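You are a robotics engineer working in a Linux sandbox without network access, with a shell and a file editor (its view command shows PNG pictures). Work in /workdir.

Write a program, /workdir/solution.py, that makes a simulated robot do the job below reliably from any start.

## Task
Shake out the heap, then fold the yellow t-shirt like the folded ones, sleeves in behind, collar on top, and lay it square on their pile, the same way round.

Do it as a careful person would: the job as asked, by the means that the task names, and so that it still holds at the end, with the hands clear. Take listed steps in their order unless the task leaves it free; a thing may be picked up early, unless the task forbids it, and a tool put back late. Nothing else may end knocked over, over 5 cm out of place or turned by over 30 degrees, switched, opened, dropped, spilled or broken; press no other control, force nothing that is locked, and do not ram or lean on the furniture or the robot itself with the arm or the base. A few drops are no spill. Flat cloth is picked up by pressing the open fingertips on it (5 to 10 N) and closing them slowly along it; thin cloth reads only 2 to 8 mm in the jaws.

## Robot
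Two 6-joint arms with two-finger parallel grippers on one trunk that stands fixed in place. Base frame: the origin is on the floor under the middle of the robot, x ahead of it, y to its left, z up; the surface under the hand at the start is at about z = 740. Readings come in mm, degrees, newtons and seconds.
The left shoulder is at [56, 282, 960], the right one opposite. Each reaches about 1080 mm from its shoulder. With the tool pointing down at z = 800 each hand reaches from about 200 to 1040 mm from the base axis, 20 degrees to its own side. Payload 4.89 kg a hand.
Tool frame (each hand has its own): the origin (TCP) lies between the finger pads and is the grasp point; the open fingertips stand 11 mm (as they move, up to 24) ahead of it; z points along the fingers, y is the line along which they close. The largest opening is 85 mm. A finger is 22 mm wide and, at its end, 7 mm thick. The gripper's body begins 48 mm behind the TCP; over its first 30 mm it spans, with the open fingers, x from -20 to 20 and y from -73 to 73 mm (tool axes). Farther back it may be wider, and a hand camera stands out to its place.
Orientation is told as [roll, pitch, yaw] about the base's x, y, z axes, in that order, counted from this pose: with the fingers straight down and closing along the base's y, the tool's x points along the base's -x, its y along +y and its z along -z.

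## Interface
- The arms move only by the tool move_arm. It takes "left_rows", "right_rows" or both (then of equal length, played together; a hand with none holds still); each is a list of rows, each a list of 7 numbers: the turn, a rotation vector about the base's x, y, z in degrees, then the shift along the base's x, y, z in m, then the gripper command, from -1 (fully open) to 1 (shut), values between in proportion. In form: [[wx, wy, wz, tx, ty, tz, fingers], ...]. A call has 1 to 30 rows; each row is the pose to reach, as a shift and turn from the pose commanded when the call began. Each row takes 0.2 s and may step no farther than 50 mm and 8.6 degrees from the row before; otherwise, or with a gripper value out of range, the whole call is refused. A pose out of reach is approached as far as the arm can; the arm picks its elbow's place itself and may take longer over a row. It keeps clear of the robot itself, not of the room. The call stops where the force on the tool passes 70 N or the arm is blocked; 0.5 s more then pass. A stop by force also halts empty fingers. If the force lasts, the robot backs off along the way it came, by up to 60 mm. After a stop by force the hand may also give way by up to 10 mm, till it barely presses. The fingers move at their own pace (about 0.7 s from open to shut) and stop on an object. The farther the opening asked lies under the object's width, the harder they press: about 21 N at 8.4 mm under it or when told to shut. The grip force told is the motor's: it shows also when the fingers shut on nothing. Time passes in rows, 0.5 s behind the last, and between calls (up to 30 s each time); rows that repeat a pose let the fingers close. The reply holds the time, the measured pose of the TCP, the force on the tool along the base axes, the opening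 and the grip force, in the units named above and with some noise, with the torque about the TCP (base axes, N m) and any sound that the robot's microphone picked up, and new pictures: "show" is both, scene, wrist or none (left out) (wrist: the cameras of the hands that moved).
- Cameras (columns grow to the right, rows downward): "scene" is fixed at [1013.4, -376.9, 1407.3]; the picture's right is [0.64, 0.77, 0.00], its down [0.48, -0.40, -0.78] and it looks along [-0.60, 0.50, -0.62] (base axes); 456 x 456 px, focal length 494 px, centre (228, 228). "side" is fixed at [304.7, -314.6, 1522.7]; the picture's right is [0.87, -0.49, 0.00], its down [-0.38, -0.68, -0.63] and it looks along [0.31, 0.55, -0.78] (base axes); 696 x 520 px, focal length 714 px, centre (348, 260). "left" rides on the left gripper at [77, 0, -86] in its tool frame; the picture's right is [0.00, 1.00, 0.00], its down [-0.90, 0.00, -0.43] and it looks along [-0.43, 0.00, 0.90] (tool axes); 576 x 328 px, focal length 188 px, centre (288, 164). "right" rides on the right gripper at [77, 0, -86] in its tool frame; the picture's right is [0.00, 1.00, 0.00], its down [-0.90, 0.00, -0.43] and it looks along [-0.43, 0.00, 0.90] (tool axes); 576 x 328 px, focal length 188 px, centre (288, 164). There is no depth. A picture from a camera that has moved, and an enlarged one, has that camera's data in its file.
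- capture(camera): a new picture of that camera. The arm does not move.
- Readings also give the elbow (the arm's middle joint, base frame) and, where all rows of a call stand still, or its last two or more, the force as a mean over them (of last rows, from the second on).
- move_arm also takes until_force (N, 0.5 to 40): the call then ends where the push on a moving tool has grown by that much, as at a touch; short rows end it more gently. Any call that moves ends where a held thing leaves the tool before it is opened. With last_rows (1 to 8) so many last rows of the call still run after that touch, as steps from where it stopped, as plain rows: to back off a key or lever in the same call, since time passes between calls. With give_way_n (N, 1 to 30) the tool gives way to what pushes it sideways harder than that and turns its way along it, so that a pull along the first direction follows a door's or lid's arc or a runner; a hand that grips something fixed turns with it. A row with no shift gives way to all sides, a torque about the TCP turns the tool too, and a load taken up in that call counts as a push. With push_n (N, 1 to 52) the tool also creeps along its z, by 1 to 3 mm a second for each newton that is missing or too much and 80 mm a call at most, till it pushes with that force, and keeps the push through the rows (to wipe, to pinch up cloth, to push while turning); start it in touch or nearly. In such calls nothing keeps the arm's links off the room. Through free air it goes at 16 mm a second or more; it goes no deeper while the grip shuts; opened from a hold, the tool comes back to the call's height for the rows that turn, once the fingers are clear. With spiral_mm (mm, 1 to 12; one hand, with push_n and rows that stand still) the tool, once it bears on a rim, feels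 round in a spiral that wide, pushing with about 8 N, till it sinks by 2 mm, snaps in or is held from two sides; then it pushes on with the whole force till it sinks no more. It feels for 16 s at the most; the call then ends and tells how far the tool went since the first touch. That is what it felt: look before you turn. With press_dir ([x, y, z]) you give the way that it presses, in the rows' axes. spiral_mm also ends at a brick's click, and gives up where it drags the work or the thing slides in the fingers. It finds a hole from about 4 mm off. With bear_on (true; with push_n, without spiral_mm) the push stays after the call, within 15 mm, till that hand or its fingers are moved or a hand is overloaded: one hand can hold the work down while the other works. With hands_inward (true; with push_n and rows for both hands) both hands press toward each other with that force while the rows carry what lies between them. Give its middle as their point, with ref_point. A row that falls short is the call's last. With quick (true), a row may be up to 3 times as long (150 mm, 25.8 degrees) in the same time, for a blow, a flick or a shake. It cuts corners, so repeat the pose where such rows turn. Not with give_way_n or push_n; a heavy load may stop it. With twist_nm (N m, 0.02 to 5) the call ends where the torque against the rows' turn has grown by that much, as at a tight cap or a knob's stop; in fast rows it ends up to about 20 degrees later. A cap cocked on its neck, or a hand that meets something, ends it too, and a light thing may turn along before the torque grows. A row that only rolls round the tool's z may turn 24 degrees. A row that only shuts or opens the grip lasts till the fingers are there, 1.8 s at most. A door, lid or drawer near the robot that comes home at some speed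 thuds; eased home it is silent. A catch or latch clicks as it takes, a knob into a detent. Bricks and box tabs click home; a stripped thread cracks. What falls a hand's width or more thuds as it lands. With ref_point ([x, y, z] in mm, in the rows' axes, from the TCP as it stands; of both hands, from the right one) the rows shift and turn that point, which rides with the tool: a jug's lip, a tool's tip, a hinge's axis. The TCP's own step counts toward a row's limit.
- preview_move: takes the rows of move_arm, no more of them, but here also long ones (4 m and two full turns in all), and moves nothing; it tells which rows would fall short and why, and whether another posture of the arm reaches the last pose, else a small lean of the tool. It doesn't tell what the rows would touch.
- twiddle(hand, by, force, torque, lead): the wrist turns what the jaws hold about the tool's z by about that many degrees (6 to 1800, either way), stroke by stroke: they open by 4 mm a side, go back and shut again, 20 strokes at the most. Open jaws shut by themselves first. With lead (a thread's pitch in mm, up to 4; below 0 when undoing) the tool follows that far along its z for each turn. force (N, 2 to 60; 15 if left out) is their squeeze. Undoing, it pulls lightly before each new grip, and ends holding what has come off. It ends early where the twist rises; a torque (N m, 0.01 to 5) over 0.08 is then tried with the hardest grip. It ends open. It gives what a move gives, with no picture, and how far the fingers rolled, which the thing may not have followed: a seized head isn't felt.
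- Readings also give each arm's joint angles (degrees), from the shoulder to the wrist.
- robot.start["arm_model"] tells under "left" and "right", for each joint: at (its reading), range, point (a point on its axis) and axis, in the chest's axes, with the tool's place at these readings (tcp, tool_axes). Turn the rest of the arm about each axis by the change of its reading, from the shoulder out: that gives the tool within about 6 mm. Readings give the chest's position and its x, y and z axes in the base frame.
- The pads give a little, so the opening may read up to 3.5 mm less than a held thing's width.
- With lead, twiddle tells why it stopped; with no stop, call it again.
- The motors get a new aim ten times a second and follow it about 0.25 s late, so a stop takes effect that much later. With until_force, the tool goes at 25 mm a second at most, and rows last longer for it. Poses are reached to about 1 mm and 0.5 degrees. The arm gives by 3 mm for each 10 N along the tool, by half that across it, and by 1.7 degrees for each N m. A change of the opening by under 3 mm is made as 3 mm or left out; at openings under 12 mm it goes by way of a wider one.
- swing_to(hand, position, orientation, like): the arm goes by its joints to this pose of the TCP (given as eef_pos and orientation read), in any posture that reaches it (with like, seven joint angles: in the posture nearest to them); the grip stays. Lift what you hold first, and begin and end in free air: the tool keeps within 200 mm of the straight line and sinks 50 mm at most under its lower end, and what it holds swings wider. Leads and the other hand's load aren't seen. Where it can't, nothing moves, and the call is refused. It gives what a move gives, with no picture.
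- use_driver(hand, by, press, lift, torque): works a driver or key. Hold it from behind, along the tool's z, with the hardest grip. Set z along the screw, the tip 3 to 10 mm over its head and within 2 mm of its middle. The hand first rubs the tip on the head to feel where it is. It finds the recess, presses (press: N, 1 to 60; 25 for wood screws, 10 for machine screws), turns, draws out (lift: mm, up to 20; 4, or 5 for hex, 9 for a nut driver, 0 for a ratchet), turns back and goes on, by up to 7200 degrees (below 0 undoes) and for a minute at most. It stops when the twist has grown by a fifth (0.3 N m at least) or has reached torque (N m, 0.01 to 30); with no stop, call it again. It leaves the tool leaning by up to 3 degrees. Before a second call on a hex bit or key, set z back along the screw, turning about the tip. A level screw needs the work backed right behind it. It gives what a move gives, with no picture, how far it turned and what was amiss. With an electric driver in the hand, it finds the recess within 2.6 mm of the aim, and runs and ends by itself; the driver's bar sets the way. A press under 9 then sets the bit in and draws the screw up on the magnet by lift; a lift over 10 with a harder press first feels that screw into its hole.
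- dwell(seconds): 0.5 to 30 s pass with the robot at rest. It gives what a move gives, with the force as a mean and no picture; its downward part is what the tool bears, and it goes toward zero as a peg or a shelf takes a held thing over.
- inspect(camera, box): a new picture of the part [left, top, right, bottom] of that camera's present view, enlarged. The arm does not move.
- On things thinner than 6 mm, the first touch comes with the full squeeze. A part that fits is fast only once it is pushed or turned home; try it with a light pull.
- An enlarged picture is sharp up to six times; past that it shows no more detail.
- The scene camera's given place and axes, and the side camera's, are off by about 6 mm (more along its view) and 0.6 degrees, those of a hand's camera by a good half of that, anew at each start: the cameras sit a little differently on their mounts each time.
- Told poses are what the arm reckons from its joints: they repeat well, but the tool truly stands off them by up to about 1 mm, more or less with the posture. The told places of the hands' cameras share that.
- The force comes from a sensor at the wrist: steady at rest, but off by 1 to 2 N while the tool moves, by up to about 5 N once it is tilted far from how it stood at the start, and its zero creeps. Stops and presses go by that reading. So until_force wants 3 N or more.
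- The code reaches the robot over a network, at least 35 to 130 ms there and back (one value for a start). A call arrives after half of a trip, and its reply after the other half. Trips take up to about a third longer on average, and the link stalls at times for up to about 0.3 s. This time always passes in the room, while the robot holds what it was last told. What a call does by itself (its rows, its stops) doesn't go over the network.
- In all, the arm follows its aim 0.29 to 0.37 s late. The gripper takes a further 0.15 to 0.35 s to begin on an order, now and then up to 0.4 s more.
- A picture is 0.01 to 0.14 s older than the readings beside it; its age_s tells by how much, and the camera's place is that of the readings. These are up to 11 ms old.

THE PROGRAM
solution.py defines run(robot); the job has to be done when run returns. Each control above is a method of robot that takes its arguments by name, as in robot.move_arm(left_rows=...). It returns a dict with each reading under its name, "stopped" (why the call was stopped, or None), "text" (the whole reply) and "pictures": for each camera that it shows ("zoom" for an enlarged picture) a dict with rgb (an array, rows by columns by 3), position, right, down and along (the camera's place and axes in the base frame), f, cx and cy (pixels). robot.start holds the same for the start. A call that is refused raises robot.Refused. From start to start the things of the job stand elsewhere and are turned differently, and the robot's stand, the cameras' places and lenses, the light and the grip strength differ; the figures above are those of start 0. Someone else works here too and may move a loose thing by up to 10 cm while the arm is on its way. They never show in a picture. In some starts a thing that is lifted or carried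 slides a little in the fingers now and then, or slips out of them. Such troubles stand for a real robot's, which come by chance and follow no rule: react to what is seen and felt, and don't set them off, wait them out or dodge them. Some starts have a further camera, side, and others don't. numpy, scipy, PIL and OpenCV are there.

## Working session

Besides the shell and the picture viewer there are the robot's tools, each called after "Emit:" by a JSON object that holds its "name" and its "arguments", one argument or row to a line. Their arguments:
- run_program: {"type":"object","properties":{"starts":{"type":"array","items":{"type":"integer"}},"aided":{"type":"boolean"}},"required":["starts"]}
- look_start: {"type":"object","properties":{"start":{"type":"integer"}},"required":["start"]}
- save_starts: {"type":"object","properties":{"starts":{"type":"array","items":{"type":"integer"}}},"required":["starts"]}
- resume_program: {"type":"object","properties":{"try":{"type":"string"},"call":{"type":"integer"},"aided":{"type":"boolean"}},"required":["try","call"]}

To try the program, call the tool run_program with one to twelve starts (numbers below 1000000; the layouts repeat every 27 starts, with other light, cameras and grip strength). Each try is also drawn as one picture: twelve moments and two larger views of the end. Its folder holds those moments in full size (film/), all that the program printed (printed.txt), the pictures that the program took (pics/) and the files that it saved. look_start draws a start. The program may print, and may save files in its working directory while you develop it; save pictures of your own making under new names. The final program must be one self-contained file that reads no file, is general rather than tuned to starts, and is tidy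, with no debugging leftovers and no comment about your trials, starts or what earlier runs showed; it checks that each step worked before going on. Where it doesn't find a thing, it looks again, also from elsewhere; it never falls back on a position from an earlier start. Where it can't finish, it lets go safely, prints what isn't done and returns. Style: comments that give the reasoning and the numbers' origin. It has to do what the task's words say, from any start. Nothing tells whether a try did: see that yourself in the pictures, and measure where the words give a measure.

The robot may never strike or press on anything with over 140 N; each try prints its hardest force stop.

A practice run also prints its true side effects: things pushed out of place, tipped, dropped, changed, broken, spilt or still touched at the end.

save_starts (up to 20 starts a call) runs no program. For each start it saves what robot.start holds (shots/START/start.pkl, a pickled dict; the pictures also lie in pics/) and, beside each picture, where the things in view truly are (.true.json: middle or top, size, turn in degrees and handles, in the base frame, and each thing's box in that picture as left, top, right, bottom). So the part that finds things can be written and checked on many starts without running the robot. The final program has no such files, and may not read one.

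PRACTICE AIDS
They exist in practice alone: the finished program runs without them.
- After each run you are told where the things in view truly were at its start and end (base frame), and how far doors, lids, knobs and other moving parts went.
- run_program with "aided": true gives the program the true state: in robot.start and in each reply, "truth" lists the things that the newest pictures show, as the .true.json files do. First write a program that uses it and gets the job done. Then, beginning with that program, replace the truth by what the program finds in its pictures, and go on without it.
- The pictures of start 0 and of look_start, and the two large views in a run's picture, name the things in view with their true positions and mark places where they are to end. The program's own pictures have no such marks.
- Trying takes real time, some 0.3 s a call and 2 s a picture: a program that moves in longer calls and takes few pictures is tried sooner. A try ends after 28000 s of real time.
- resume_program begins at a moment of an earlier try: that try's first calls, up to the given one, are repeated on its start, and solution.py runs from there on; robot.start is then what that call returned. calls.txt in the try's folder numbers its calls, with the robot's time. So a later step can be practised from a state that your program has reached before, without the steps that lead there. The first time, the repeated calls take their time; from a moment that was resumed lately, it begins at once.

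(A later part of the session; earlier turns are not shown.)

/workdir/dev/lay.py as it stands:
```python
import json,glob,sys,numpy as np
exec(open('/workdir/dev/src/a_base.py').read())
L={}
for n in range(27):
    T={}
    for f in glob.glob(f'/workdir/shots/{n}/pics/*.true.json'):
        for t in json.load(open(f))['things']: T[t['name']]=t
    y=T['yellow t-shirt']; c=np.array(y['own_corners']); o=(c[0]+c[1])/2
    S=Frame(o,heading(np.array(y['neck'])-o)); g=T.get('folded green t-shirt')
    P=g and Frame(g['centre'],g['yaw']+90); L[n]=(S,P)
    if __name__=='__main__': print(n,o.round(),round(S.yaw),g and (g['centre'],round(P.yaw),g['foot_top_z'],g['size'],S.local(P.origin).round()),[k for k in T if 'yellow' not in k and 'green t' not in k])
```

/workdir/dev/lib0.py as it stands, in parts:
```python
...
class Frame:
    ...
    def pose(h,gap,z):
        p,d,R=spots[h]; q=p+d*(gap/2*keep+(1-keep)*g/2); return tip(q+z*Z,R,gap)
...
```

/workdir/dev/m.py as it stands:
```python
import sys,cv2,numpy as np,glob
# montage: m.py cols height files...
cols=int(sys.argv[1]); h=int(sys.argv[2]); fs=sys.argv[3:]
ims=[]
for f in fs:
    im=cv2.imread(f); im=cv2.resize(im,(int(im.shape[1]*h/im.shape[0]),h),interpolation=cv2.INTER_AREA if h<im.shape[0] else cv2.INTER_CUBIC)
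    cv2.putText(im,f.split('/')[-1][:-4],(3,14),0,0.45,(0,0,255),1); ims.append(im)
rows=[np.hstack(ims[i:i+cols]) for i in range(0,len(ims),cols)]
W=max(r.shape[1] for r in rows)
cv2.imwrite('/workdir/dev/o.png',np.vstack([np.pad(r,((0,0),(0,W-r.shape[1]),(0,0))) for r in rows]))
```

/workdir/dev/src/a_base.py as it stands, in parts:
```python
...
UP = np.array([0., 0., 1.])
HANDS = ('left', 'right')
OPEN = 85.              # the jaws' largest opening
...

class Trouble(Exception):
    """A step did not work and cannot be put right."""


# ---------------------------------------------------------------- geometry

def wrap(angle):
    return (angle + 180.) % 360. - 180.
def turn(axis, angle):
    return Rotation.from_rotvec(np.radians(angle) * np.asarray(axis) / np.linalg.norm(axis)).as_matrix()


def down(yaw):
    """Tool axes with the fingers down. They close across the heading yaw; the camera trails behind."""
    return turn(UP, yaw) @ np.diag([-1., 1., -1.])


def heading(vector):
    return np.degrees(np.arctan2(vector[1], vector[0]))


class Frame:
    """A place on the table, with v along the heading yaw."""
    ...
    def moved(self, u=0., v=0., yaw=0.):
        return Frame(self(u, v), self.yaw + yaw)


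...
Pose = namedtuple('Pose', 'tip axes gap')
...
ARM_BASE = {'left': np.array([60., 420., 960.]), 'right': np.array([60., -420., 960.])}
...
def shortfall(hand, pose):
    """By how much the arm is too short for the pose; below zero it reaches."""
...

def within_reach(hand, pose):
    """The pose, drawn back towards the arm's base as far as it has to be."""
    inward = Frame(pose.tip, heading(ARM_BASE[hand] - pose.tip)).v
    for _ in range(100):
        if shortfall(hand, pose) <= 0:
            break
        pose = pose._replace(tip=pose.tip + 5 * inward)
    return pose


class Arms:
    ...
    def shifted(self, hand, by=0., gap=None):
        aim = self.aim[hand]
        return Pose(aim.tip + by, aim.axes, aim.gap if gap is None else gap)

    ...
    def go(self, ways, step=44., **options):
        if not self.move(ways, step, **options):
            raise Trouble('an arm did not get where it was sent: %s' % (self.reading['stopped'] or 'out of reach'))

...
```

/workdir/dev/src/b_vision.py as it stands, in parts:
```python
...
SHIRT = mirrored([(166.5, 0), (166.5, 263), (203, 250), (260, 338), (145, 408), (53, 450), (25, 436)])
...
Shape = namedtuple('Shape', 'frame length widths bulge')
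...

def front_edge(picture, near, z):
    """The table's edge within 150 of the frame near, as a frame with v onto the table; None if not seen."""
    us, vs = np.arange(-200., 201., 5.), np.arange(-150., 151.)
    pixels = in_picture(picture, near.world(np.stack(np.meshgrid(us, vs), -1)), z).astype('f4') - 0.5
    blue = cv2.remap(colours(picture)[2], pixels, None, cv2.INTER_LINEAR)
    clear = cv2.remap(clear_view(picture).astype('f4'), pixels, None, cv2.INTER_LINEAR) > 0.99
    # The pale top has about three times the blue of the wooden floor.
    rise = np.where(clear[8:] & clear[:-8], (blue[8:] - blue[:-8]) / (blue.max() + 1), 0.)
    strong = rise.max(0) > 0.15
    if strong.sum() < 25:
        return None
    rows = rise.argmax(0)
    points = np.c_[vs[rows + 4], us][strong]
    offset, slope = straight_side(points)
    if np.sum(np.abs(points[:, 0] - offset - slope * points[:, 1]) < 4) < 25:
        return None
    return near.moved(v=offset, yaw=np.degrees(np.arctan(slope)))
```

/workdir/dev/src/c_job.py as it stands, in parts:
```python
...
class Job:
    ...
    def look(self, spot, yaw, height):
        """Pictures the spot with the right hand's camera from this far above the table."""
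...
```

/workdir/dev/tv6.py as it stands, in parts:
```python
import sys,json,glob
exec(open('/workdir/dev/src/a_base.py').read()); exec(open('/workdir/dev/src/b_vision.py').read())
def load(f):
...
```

```bash
cd /workdir; for s in 57 165 84; do echo == $s; grep -A14 "^# shirt" runs/022_start$s/log.txt | tail -14 | cut -c1-230 | grep -E "push_n|n=14|n=11"; done; grep -h "push_n" runs/02[0-2]_*/log.txt | grep -E "g (0|1)\.[0-9]/" | cut -c1-250; grep -l -E "push_n.*g (0|1)\.[0-9]/" runs/02[0-2]_*/log.txt; python3 dev/m.py 2 500 runs/022_start30/pics/070_right.png runs/022_start57/pics/070_right.png
```

```text
== 57
  [  37r  31.8s] n=14 ok=True  | r tip [384.5  -5.2 790. ] miss 0.7 F [-0.3 -0.2  0.5] g 40.0/0.1 sf -38 | l tip [549.2 261.7 790.1] miss 0.1 F [0.3 0.  0.4] g 40.0/0.1 sf -390
  [  99r  36.3s] n=12 ok=True {'push_n': 6, 'press_dir': [0, 0, -1]} | r tip [398.2 -19.4 742.4] miss 3.8 F [-2.1  1.5  5.5] g 3.2/42.7 sf -390 | l tip [563.2 246.7 742.3] miss 3.8 F [-0.9  2.   5.5] g 2.9/42.9 sf -385
  [ 219r  41.4s] n=14 ok=True  | r tip [443.1 -65.9 752.5] miss 2.6 F [ 2.8  2.  -0.8] g 3.2/42.9 sf -357 | l tip [675.3 128.7 752.9] miss 2.2 F [ 0.  -1.3  1.7] g 2.9/43.0 sf -49
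  [ 257r  45.2s] n=11 ok=True  | l tip [702.1 101.2 820.5] miss 2.9 F [ 0.3 -1.3  1.2] g 21.6/0.2 sf -3 | r tip [470.1 -94.7 820.7] miss 2.9 F [ 2.2  1.5 -1.4] g 22.0/0.1 sf -330
  [ 297r  52.0s] n=12 ok=True {'push_n': 6, 'press_dir': [0, 0, -1]} | r tip [ 546.3 -173.4  742.4] miss 4.0 F [ 0.8 -1.4  5.5] g 3.2/38.3 sf -366 | l tip [819.6 -21.2 742. ] miss 4.1 F [ 0.1 -0.9  5.7] g 3.2/42.4 sf -14
  [ 339r  55.5s] n=14 ok=True  | r tip [454.9 -79.2 753.3] miss 2.3 F [-3.6 -3.7  1.5] g 3.2/37.5 sf -376 | l tip [660.  144.1 751.7] miss 3.8 F [-0.6  0.7 -1. ] g 3.2/43.3 sf -48
  [ 370r  59.1s] n=11 ok=True  | l tip [634.  171.9 819.2] miss 4.2 F [-0.3  0.8 -1.2] g 22.0/0.0 sf -396 | r tip [428.  -51.7 820.9] miss 2.9 F [-4.  -3.2  1.1] g 22.0/0.2 sf -360
  [ 374r  62.6s] n=14 ok=True  | l tip [429.1 329.9 946.4] miss 3.7 F [ 0.5 -0.2  0.1] g 85.2/0.0 sf -432 | r tip [ 584.2   74.6 1020.8] miss 2.6 F [-0.5 -0.1 -0.1] g 85.2/0.0 sf -117
== 165
  [  35r  29.0s] n=14 ok=True  | r tip [384.1  -4.7 790.1] miss 0.4 F [ 0.2 -0.2  0.2] g 40.0/0.1 sf -40 | l tip [549.2 260.4 789.4] miss 1.0 F [-0.1  0.2 -0.2] g 39.7/0.2 sf -390
  [  91r  34.1s] n=12 ok=True {'push_n': 6, 'press_dir': [0, 0, -1]} | r tip [397.7 -18.6 741.8] miss 4.4 F [-1.4  0.7  5.5] g 2.9/38.9 sf -391 | l tip [564.2 245.7 742. ] miss 4.3 F [-0.5  0.3  5.8] g 3.5/12.8 sf -385
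  [ 160r  39.2s] n=14 ok=True  | r tip [436.  -60.3 753.3] miss 1.9 F [-2.   0.6 -0.2] g 2.9/38.8 sf -363 | l tip [673.7 127.7 753.2] miss 2.2 F [-1.   1.4  0.9] g 3.5/11.4 sf -49
  [ 192r  42.6s] n=11 ok=True  | l tip [700.5 100.1 821.3] miss 2.4 F [-0.9  1.4 -0.1] g 22.4/0.0 sf -3 | r tip [462.5 -89.  821.9] miss 1.8 F [-2.4  0.8 -0.6] g 21.8/0.1 sf -336
  [ 242r  49.4s] n=12 ok=True {'push_n': 6, 'press_dir': [0, 0, -1]} | r tip [ 543.5 -174.   741.8] miss 4.4 F [ 0.9 -2.   7. ] g 3.8/5.0 sf -369 | l tip [817.6 -23.6 741.8] miss 4.3 F [ 1.2 -1.6  6.1] g 2.9/8.5 sf -14
  [ 280r  53.0s] n=14 ok=True  | r tip [459.3 -85.8 752.3] miss 2.8 F [ 1.7 -2.9  1. ] g 3.8/5.5 sf -378 | l tip [659.7 143.5 751.1] miss 4.3 F [ 2.  -0.4  1.4] g 2.6/8.4 sf -48
  [ 308r  56.3s] n=11 ok=True  | l tip [633.  171.6 819. ] miss 4.7 F [ 1.1 -1.  -0.9] g 22.4/0.1 sf -396 | r tip [431.9 -57.7 820.3] miss 3.4 F [ 1.6 -2.7  0.5] g 22.1/0.0 sf -363
  [ 312r  59.9s] n=14 ok=True  | l tip [429.1 331.2 945.5] miss 4.8 F [ 0.3  0.4 -1. ] g 84.8/0.1 sf -432 | r tip [ 583.5   74.  1020.1] miss 3.2 F [-0.1 -0.3 -0.2] g 85.1/0.0 sf -118
== 84
  [  29r  27.8s] n=14 ok=True  | r tip [384.4  -5.9 789.5] miss 0.7 F [-0.4  0.3  0.2] g 40.5/0.0 sf -40 | l tip [546.9 262.4 790.3] miss 0.6 F [-0.3  0.   0.1] g 40.1/0.1 sf -392
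  [  67r  32.8s] n=12 ok=True {'push_n': 6, 'press_dir': [0, 0, -1]} | r tip [398.8 -18.9 742.5] miss 3.8 F [-2.   1.9  7.4] g 2.5/43.8 sf -391 | l tip [562.1 247.6 741.8] miss 4.3 F [0.1 1.5 6.9] g 3.6/10.3 sf -387
  [ 139r  37.9s] n=14 ok=True  | r tip [430.4 -54.7 752.3] miss 2.8 F [ 1.4 -0.4  0.5] g 2.5/43.6 sf -364 | l tip [673.1 130.3 752.2] miss 3.0 F [-0.9  1.5  1. ] g 3.6/10.6 sf -50
  [ 168r  41.2s] n=11 ok=True  | l tip [700.1 102.  820.8] miss 2.7 F [-1.   1.9  0.4] g 22.4/0.0 sf -4 | r tip [457.4 -83.6 820.1] miss 3.6 F [ 1.4 -0.4 -0.7] g 22.4/0.0 sf -337
  [ 219r  47.8s] n=12 ok=True {'push_n': 6, 'press_dir': [0, 0, -1]} | r tip [ 544.4 -173.9  742.7] miss 3.7 F [ 0.3 -1.4  6. ] g 5.1/5.2 sf -367 | l tip [818.3 -20.  741.5] miss 4.5 F [ 1.1 -1.5  6.1] g 4.0/12.0 sf -16
  [ 275r  51.3s] n=14 ok=True  | r tip [466.1 -91.  753.5] miss 1.6 F [-1.2 -0.1  1.1] g 3.2/43.9 sf -376 | l tip [658.8 144.9 751.7] miss 3.6 F [ 0.7 -2.3  0.3] g 4.0/11.0 sf -50
  [ 304r  54.8s] n=11 ok=True  | l tip [631.7 172.9 819.7] miss 4.0 F [ 1.  -2.4 -1.1] g 22.0/0.0 sf -398 | r tip [439.1 -63.  821.6] miss 1.9 F [-1.7 -0.1  1.1] g 22.0/0.1 sf -367
  [ 308r  58.3s] n=14 ok=True  | l tip [428.5 330.4 946.2] miss 4.1 F [0.  0.1 0. ] g 85.1/0.0 sf -434 | r tip [ 583.4   75.5 1020.3] miss 2.9 F [-0.5  0.   0. ] g 85.1/0.0 sf -118
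  [ 301r  82.7s] n=12 ok=True {'push_n': 6, 'press_dir': [0, 0, -1]} | l tip [646.5 207.2 743. ] miss 6.1 F [1.5 0.9 5.3] g 1.2/35.0 sf -282 | r tip [731.9 122.9 743. ] miss 6.1 F [1.9 1.3 6. ] g 1.5/35.9 sf -27
  [ 264r  82.1s] n=12 ok=True {'push_n': 6, 'press_dir': [0, 0, -1]} | l tip [647.4 205.4 742.5] miss 6.5 F [0.5 2.  6.7] g 0.0/20.1 sf -279 | r tip [730.3 118.4 742.8] miss 6.3 F [0.1 1.8 4.6] g 0.0/20.2 sf -31
  [ 521r 143.0s] n=14 ok=True {'push_n': 8, 'press_dir': [0, 0, -1]} | r tip [ 850.9 -216.5  744.3] miss 13.8 F [-0.5  0.4  3.8] g 0.7/0.1 sf -95
  [  60r  34.6s] n=12 ok=True {'push_n': 6, 'press_dir': [0, 0, -1]} | r tip [397.4 -20.2 741.6] miss 4.5 F [-1.3 -0.9  7.9] g 0.0/20.7 sf -392 | l tip [561.5 246.4 742.2] miss 3.9 F [-0.3  0.8  6.8] g 3.6/12.1 sf -387
  [ 201r  46.6s] n=12 ok=True {'push_n': 6, 'press_dir': [0, 0, -1]} | r tip [ 543.  -175.   742.2] miss 4.2 F [ 0.8 -1.2  5.4] g 3.6/28.8 sf -369 | l tip [818.1 -25.6 742.1] miss 4.3 F [ 2.  -1.2  5.9] g 1.9/29.9 sf -14
runs/020_start219/log.txt
runs/020_start246/log.txt
runs/021_start111/log.txt
runs/021_start138/log.txt[ WARN:0@0.020] global loadsave.cpp:275 findDecoder imread_('runs/022_start57/pics/070_right.png'): can't open/read file: check file path/integrity
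Traceback (most recent call last):
  File "/workdir/dev/m.py", line 6, in <module>
    im=cv2.imread(f); im=cv2.resize(im,(int(im.shape[1]*h/im.shape[0]),h),interpolation=cv2.INTER_AREA if h<im.shape[0] else cv2.INTER_CUBIC)
                                            ^^^^^^^^
AttributeError: 'NoneType' object has no attribute 'shape'
```

View /workdir/dev/o.png

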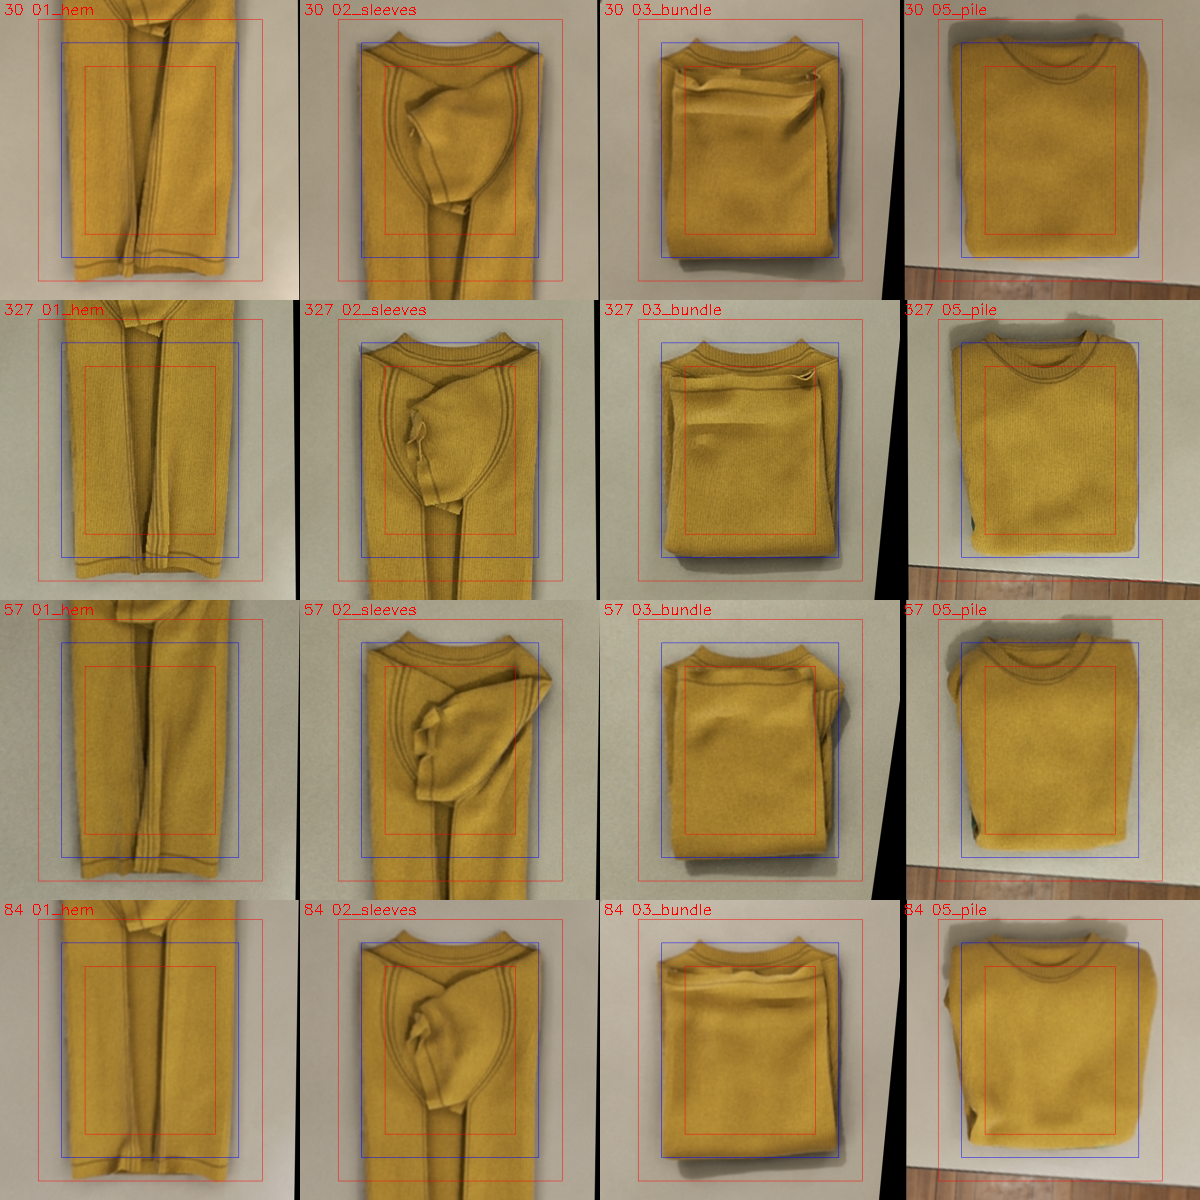

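```bash
cd /workdir; python3 - <<'E'
import glob,cv2,numpy as np
ims=[cv2.resize(cv2.imread(f),(320,320),interpolation=cv2.INTER_AREA) for f in sorted(glob.glob('runs/022_*/k02_sleeves.png'))]
for im,f in zip(ims,sorted(glob.glob('runs/022_*/k02_sleeves.png'))): cv2.putText(im,f.split('start')[1][:3],(3,14),0,0.5,(0,0,255),1)
a=np.vstack([np.hstack(ims[:6]),np.hstack(ims[6:12])])
h=cv2.resize(cv2.imread('runs/022_start30/pics/070_right.png'),(960,546))
cv2.imwrite('dev/o.png',np.vstack([a,np.pad(h,((0,0),(0,960),(0,0)))]))
E
```

```text
(no output)
```

View /workdir/dev/o.png

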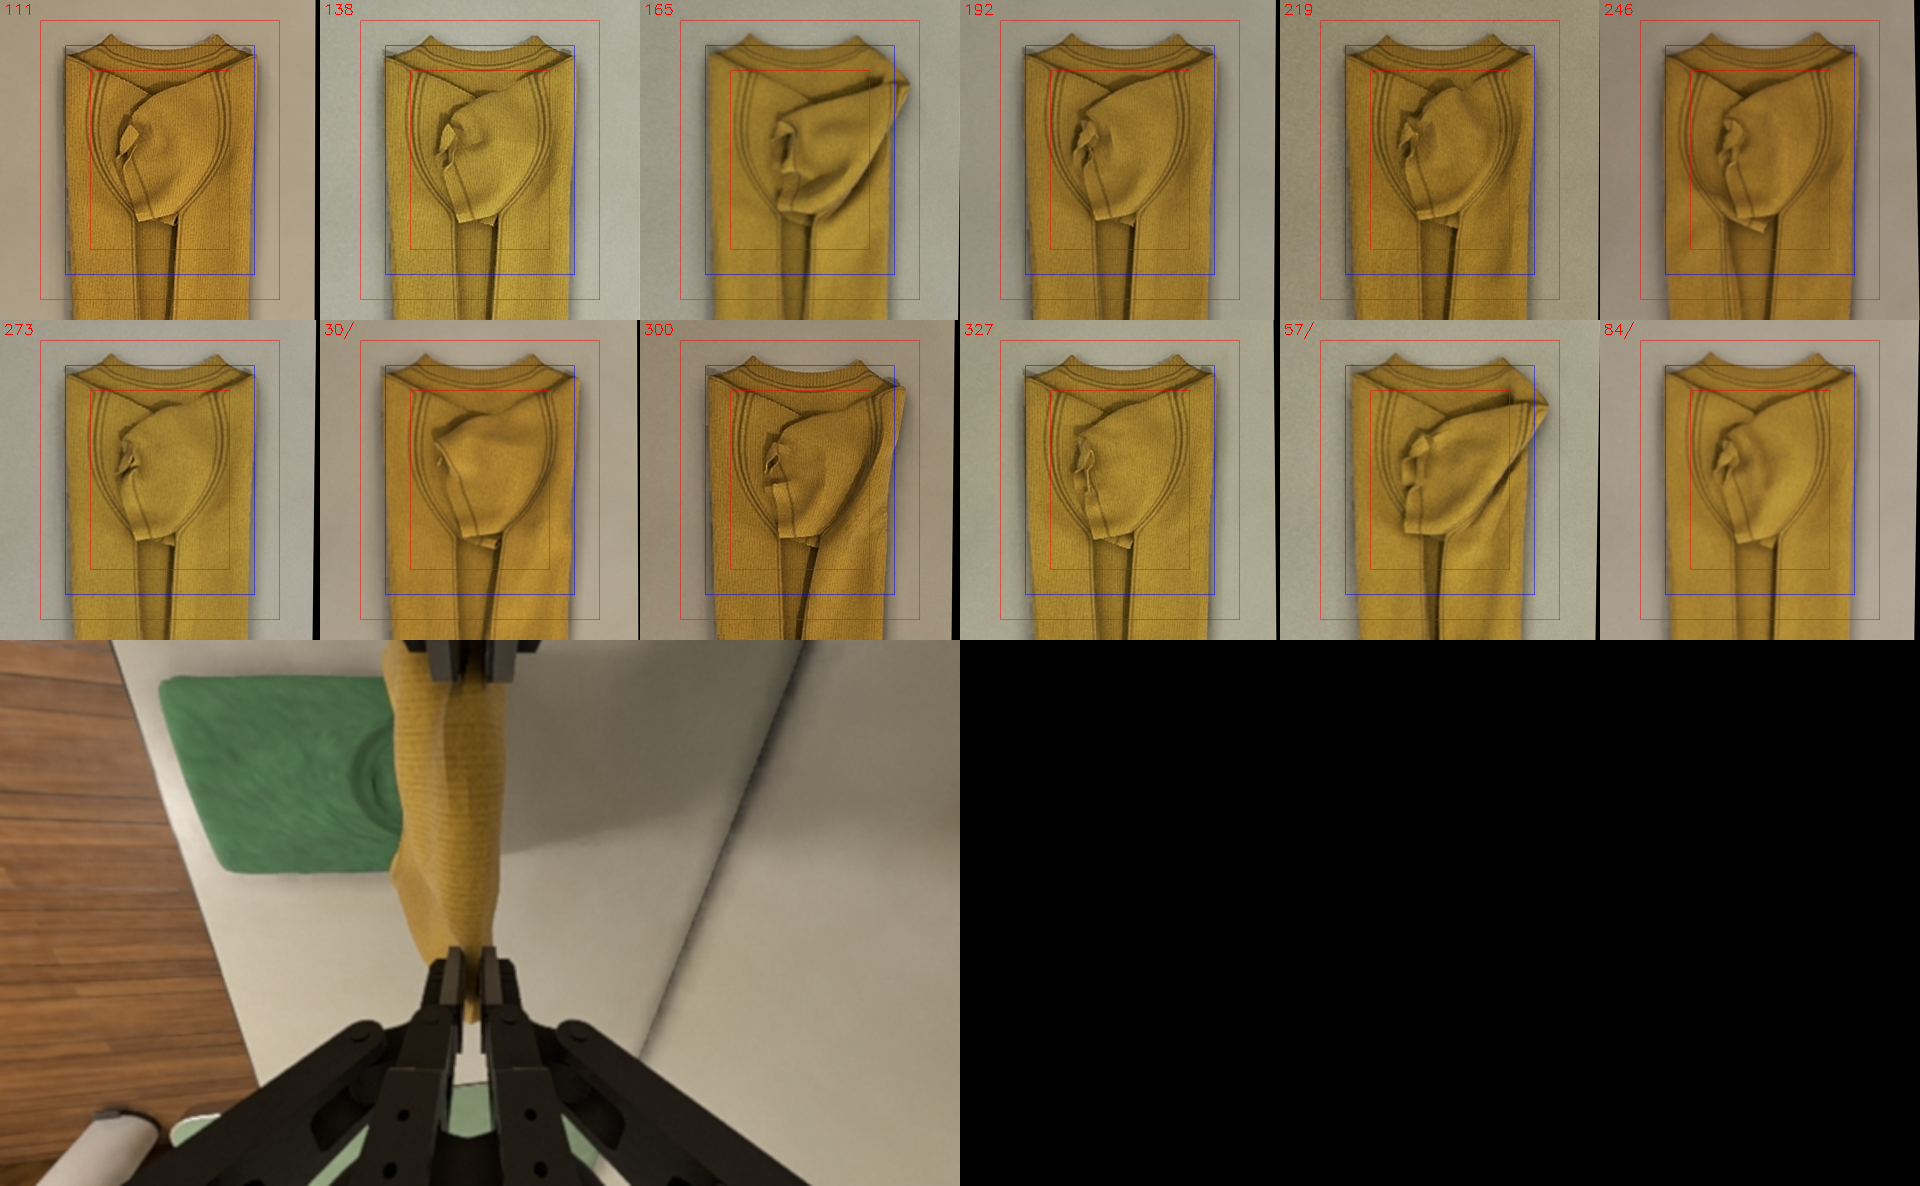

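```bash
cd /workdir; cp dev/src/c_job.py dev/src/c_job_old.py
python3 - <<'E'
s=open('dev/src/b_vision.py').read()
s=s[:s.index('def front_edge')].rstrip()+'\n'
open('dev/src/b_vision.py','w').write(s)
s=open('dev/src/a_base.py').read()
s=s.replace('''class Trouble(Exception):
    """A step did not work and cannot be put right."""
''','''class Trouble(Exception):
    """A step did not work and cannot be put right."""


class Miss(Trouble):
    """A step did not work, but may after a new look."""
''')
s=s.replace('''def within_reach(hand, pose):''','''def shifted(ways, by):
    return {hand: [pose._replace(tip=pose.tip + by) for pose in way] for hand, way in ways.items()}


def least_shift(plans, direction, limit):
    """How far the plans, each a way for each hand, have to be shifted so that all of them are within reach."""
    def worst(far):
        return max(shortfall(hand, pose) for ways in plans
                   for hand, way in shifted(ways, far * direction).items() for pose in way)

    return min(np.arange(0., limit + 1, 5.), key=lambda far: (max(worst(far), 0.), far))


def within_reach(hand, pose):''')
open('dev/src/a_base.py','w').write(s)
E
cat > dev/src/c_plans.py <<'E'


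# ---------------------------------------------------------------- the hands' ways

PILE_SIZE = np.array([189., 229.])      # width and length of a folded shirt on the pile

# Half the width that the sides are folded to. Both lie under half the pile's, since the cloth spreads by some
# 8 mm a side when it hangs; the hem's half is the narrower so that it hides under the collar's.
FOLD_AT_HEM = 74.
FOLD_AT_COLLAR = 86.
HEM_SHORT = 20.         # the hem stops this far short of the collar points, behind the shoulders
GRIP_APART = 55.        # the folded shirt is held this far to either side of its middle
GRIP_DEPTH = 30.        # and this far in from its fold
LEAN = 46.              # the left hand's lean; with more its camera would meet the table
SIDE_RISE = 0.95
SLEEVE = (218., 328.)
LAND = 110.
NEAR = 6.

# The open shirt with its left side folded in.
HALF_FOLDED = np.r_[SHIRT[:9], [(-FOLD_AT_COLLAR - 3, 433), (-FOLD_AT_HEM - 6, 0)]]


def turning_over(start, end, axes, rise, roll, away):
    """Carries a pinched edge from start to end along half an ellipse, and draws the opened fingers off by away.

    rise is the height as a part of the half width: at 1 the cloth stays taut. The hand rolls along by roll.
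    """
    span = end - start
    hinge = np.cross(UP, span)
    half = np.linalg.norm(hinge) / 2
    way = [Pose(start + span * (1 - np.cos(angle)) / 2 + rise * half * np.sin(angle) * UP,
                turn(hinge, roll * angle / np.pi) @ axes, 0.) for angle in np.linspace(0, np.pi, 9 + int(half / 15))]
    last = way[-1]._replace(gap=23.)
    return way + [last._replace(tip=last.tip + by) for by in (0., away, 1.3 * away + 45 * UP)]


def side_fold(shirt, side, table):
    """Folds a side over the back, by its hem and its cuff; side is -1 for the left and 1 for the right."""
    # The pinch gathers cloth, and so does the bend; the last number makes up for both.
    spots = {'right': (138., 25., 2 * FOLD_AT_HEM - 138 + 8), 'left': (*SLEEVE, 2 * FOLD_AT_COLLAR - SLEEVE[0] + 22)}
    return {hand: turning_over(shirt(side * u, v, table + 3), shirt(side * end, v, table + 15), down(shirt.yaw),
                               SIDE_RISE, 40., -30 * side * shirt.u + 18 * UP) for hand, (u, v, end) in spots.items()}


def hem_fold(strip, table):
    """Folds the hem up to the shoulders. The hands stand back to back, since their cameras would meet."""
    frame, start = strip.frame, 24.
    end = strip.length - HEM_SHORT - start - 22
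    return {hand: turning_over(frame(60 * side, start, table + 6), frame(60 * side, end, table + 25),
                               down(frame.yaw + 90 * side), 0.65, 0., 30 * frame.v + 2 * UP)
            for hand, side in zip(HANDS, (-1, 1))}


def holding(hand, frame, v, z, tip=0., gap=0.):
    """The pose of a hand on the folded shirt's fold; tip turns the hanging cloth towards lying along v.

    The left hand leans, which lengthens its reach and makes room for the right one's camera. It keeps that
    lean from pinch to release, so that it does not twist the cloth.
    """
    axes = down(frame.yaw - 90)
    if hand == 'right':
        return Pose(frame(GRIP_APART, v, z), turn(frame.u, tip) @ axes, gap)
    axes = turn(frame.u, tip) @ turn(frame.v, -LEAN) @ axes
    return Pose(frame(-GRIP_APART, v, z) - 11 * axes[:, 0], axes, gap)      # it bears on its fingers' corners


def hanging_length(bundle):
    return bundle.length - GRIP_DEPTH + 20      # the cloth in the fold straightens when it hangs


def lifting(bundle, table):
    """Lifts the folded shirt by its fold, swinging over its collar so that it is hardly dragged."""
    frame = bundle.frame.moved(yaw=180)
    height = hanging_length(bundle) + 75        # clear of the pile
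    return {hand: [holding(hand, frame, -GRIP_DEPTH - 120 * (1 - np.cos(angle)), table + 5 + height * np.sin(angle))
                   for angle in np.linspace(0, np.pi / 2, 12)] for hand in HANDS}


def laying(bundle, pile, top):
    """Lands the hanging collar at the pile's far edge, lays the rest down towards the near one, and lets go."""
    hang = hanging_length(bundle)
    end = -PILE_SIZE[1] / 2 + GRIP_DEPTH - NEAR
    # As the hands come down as far as they go back, the cloth is neither dragged nor heaped.
    spots = [(LAND, hang + 38, 15), (LAND - 5, hang - 18, 15), (LAND + 0.35 * (end - LAND), 0.66 * hang, 15),
             (LAND + 0.76 * (end - LAND), 0.31 * hang, 20), (end, 12, 25)]
    ways = {}
    for hand in HANDS:
        way = [holding(hand, pile, v, top + z, tip) for v, z, tip in spots]
        # The jaws open upward, so that the lower finger does not dig into the pile.
        last = way[-1]._replace(tip=way[-1].tip + 4.4 * turn(pile.u, 25) @ pile.v, gap=26.)
        ways[hand] = way + [last._replace(tip=last.tip - back * pile.v + up * UP)
                            for back, up in ((0, 0), (GRIP_DEPTH + 8, 8), (GRIP_DEPTH + 20, 70))]
    return ways


def pushing(pile, by, table):
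    """Pushes the pile along the table by its lowest shirt's side, so that all on it rides along untouched."""
    far = np.linalg.norm(by)
    face = pile.moved(yaw=-90 * np.sign(by @ pile.u))
    # The fingertips lead, to get under what overhangs. They straddle the line through the pile's middle,
    # so the pile does not turn.
    axes = turn(face.u, 30) @ down(face.yaw)
    ahead = by / far
    touch = pile(0, 0, table + 11) - ahead * (PILE_SIZE[0] / 2 + 10) / (ahead @ face.v)
    return [Pose(touch + along * ahead + up * UP, axes, OPEN)
            for along, up in ((-35, 70), (-35, 0), (far, 0), (far - 35, 5), (far - 35, 90))]
E
cat > dev/chk2.py <<'E'
exec(open('/workdir/dev/lay.py').read().replace("__name__=='__main__'","False"))
exec(open('/workdir/dev/src/b_vision.py').read()); exec(open('/workdir/dev/src/c_plans.py').read())
def worst(w): return {h[0]:round(max(shortfall(h,p) for p in way)) for h,way in w.items()}
for n,(S,P) in L.items():
    if P is None: continue
    T=740
    a,b=side_fold(S,-1,T),side_fold(S,1,T)
    b0=shifted({h:w[:1] for h,w in b.items()},20*S.u+50*UP)
    d=least_shift([a,b,b0],-S.u,220); d1=least_shift([a],-S.u,220)
    S2=S.moved(u=-d); st=Shape(S2,443,None,0); hf=hem_fold(st,T); d2=least_shift([hf],-S.v,150)
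    B=Shape(S2.moved(v=443-d2,yaw=180).moved(v=0),230,None,0)
    B=Shape(S2.moved(v=443-d2,yaw=180),230,None,0)
    tw=Frame(B.frame.origin,heading(ARM_BASE['right']-B.frame.origin)).v
    d3=least_shift([lifting(B,T)],tw,200)
    tp=Frame(P.origin,heading(ARM_BASE['left']-P.origin)).v
    la=laying(B,P,781); d4=least_shift([la],tp,260)
    print(n,'side',d,d1,'hem',d2,'twist',d3,'pile',d4,worst(la),worst(shifted(la,d4*tp)),[round(shortfall('left',p)) for p in la['left']], d4 and worst({'right':pushing(P,d4*tp,T)+pushing(Frame(P.origin+d4*tp,P.yaw),-d4*tp,T)}))
E
python3 dev/chk2.py
```

```text
0 side 65.0 65.0 hem 0.0 twist 0.0 pile 70.0 {'l': 65, 'r': -66} {'l': -3, 'r': -105} [-21, -31, -20, 13, 44, 42, 60, 65] {'r': 26}
1 side 60.0 60.0 hem 0.0 twist 0.0 pile 40.0 {'l': 37, 'r': -40} {'l': -2, 'r': -63} [-44, -55, -45, -14, 16, 15, 32, 37] {'r': 49}
2 side 40.0 40.0 hem 0.0 twist 0.0 pile 115.0 {'l': 108, 'r': -39} {'l': -4, 'r': -103} [7, -3, 13, 51, 85, 83, 102, 108] {'r': 63}
3 side 80.0 80.0 hem 15.0 twist 0.0 pile 15.0 {'l': 11, 'r': -37} {'l': -4, 'r': -46} [-20, -31, -34, -21, -1, -2, 8, 11] {'r': 43}
4 side 135.0 135.0 hem 0.0 twist 0.0 pile 80.0 {'l': 76, 'r': -27} {'l': -3, 'r': -76} [44, 33, 32, 45, 64, 63, 74, 76] {'r': 64}
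5 side 65.0 65.0 hem 0.0 twist 0.0 pile 60.0 {'l': 31, 'r': 37} {'l': -28, 'r': 0} [31, 19, 8, 8, 19, 19, 24, 24] {'r': 120}
6 side 120.0 120.0 hem 0.0 twist 0.0 pile 90.0 {'l': 88, 'r': 53} {'l': 0, 'r': -3} [53, 43, 42, 57, 76, 75, 86, 88] {'r': 151}
7 side 80.0 80.0 hem 0.0 twist 0.0 pile 0.0 {'l': -36, 'r': -53} {'l': -36, 'r': -53} [-53, -65, -72, -63, -46, -47, -37, -36] 0.0
8 side 115.0 115.0 hem 0.0 twist 0.0 pile 90.0 {'l': 78, 'r': 55} {'l': -10, 'r': -2} [78, 67, 51, 44, 51, 51, 53, 53] {'r': 141}
9 side 150.0 150.0 hem 0.0 twist 0.0 pile 100.0 {'l': 96, 'r': 12} {'l': -2, 'r': -52} [96, 85, 73, 70, 79, 79, 83, 83] {'r': 101}
10 side 55.0 55.0 hem 0.0 twist 0.0 pile 105.0 {'l': 101, 'r': -4} {'l': -2, 'r': -66} [23, 13, 23, 53, 82, 80, 96, 101] {'r': 96}
11 side 75.0 75.0 hem 0.0 twist 0.0 pile 0.0 {'l': -4, 'r': -35} {'l': -4, 'r': -35} [-31, -43, -46, -34, -15, -16, -6, -4] 0.0
12 side 135.0 135.0 hem 0.0 twist 0.0 pile 70.0 {'l': 67, 'r': 37} {'l': -2, 'r': -8} [67, 54, 24, -4, -11, -10, -16, -20] {'r': 105}
13 side 55.0 55.0 hem 0.0 twist 0.0 pile 45.0 {'l': 39, 'r': -2} {'l': -5, 'r': -30} [39, 28, 17, 18, 29, 29, 34, 34] {'r': 81}
14 side 85.0 85.0 hem 0.0 twist 0.0 pile 150.0 {'l': 145, 'r': -35} {'l': -1, 'r': -116} [20, 11, 33, 80, 118, 115, 138, 145] {'r': 77}
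15 side 150.0 150.0 hem 0.0 twist 0.0 pile 175.0 {'l': 170, 'r': 21} {'l': -1, 'r': -85} [99, 90, 99, 126, 152, 151, 166, 170] {'r': 132}
16 side 150.0 150.0 hem 0.0 twist 0.0 pile 145.0 {'l': 139, 'r': 43} {'l': -4, 'r': -51} [125, 115, 110, 117, 131, 130, 138, 139] {'r': 143}
17 side 130.0 130.0 hem 0.0 twist 0.0 pile 95.0 {'l': 91, 'r': 7} {'l': -2, 'r': -52} [67, 57, 53, 64, 81, 80, 89, 91] {'r': 101}
18 side 140.0 140.0 hem 0.0 twist 0.0 pile 210.0 {'l': 201, 'r': 41} {'l': -4, 'r': -88} [126, 117, 127, 156, 183, 181, 197, 201] {'r': 157}
19 side 65.0 65.0 hem 0.0 twist 0.0 pile 30.0 {'l': 26, 'r': -51} {'l': -4, 'r': -70} [26, 14, -5, -16, -11, -11, -10, -11] {'r': 19}
20 side 45.0 45.0 hem 20.0 twist 0.0 pile 25.0 {'l': 21, 'r': 7} {'l': -4, 'r': -8} [3, -8, -14, -5, 11, 11, 19, 21] {'r': 91}
21 side 50.0 50.0 hem 0.0 twist 0.0 pile 5.0 {'l': 4, 'r': -67} {'l': -1, 'r': -70} [4, -8, -21, -22, -11, -12, -7, -7] {'r': 5}
22 side 70.0 70.0 hem 10.0 twist 0.0 pile 0.0 {'l': -41, 'r': -8} {'l': -41, 'r': -8} [-41, -54, -65, -62, -49, -50, -43, -42] 0.0
24 side 95.0 95.0 hem 0.0 twist 0.0 pile 175.0 {'l': 166, 'r': -27} {'l': -3, 'r': -121} [30, 21, 47, 97, 137, 135, 159, 166] {'r': 90}
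25 side 100.0 100.0 hem 0.0 twist 0.0 pile 95.0 {'l': 91, 'r': 6} {'l': -1, 'r': -54} [91, 78, 40, -1, -17, -15, -27, -32] {'r': 68}
26 side 35.0 35.0 hem 0.0 twist 0.0 pile 0.0 {'l': -13, 'r': -45} {'l': -13, 'r': -45} [-41, -53, -57, -44, -24, -25, -15, -13] 0.0
```

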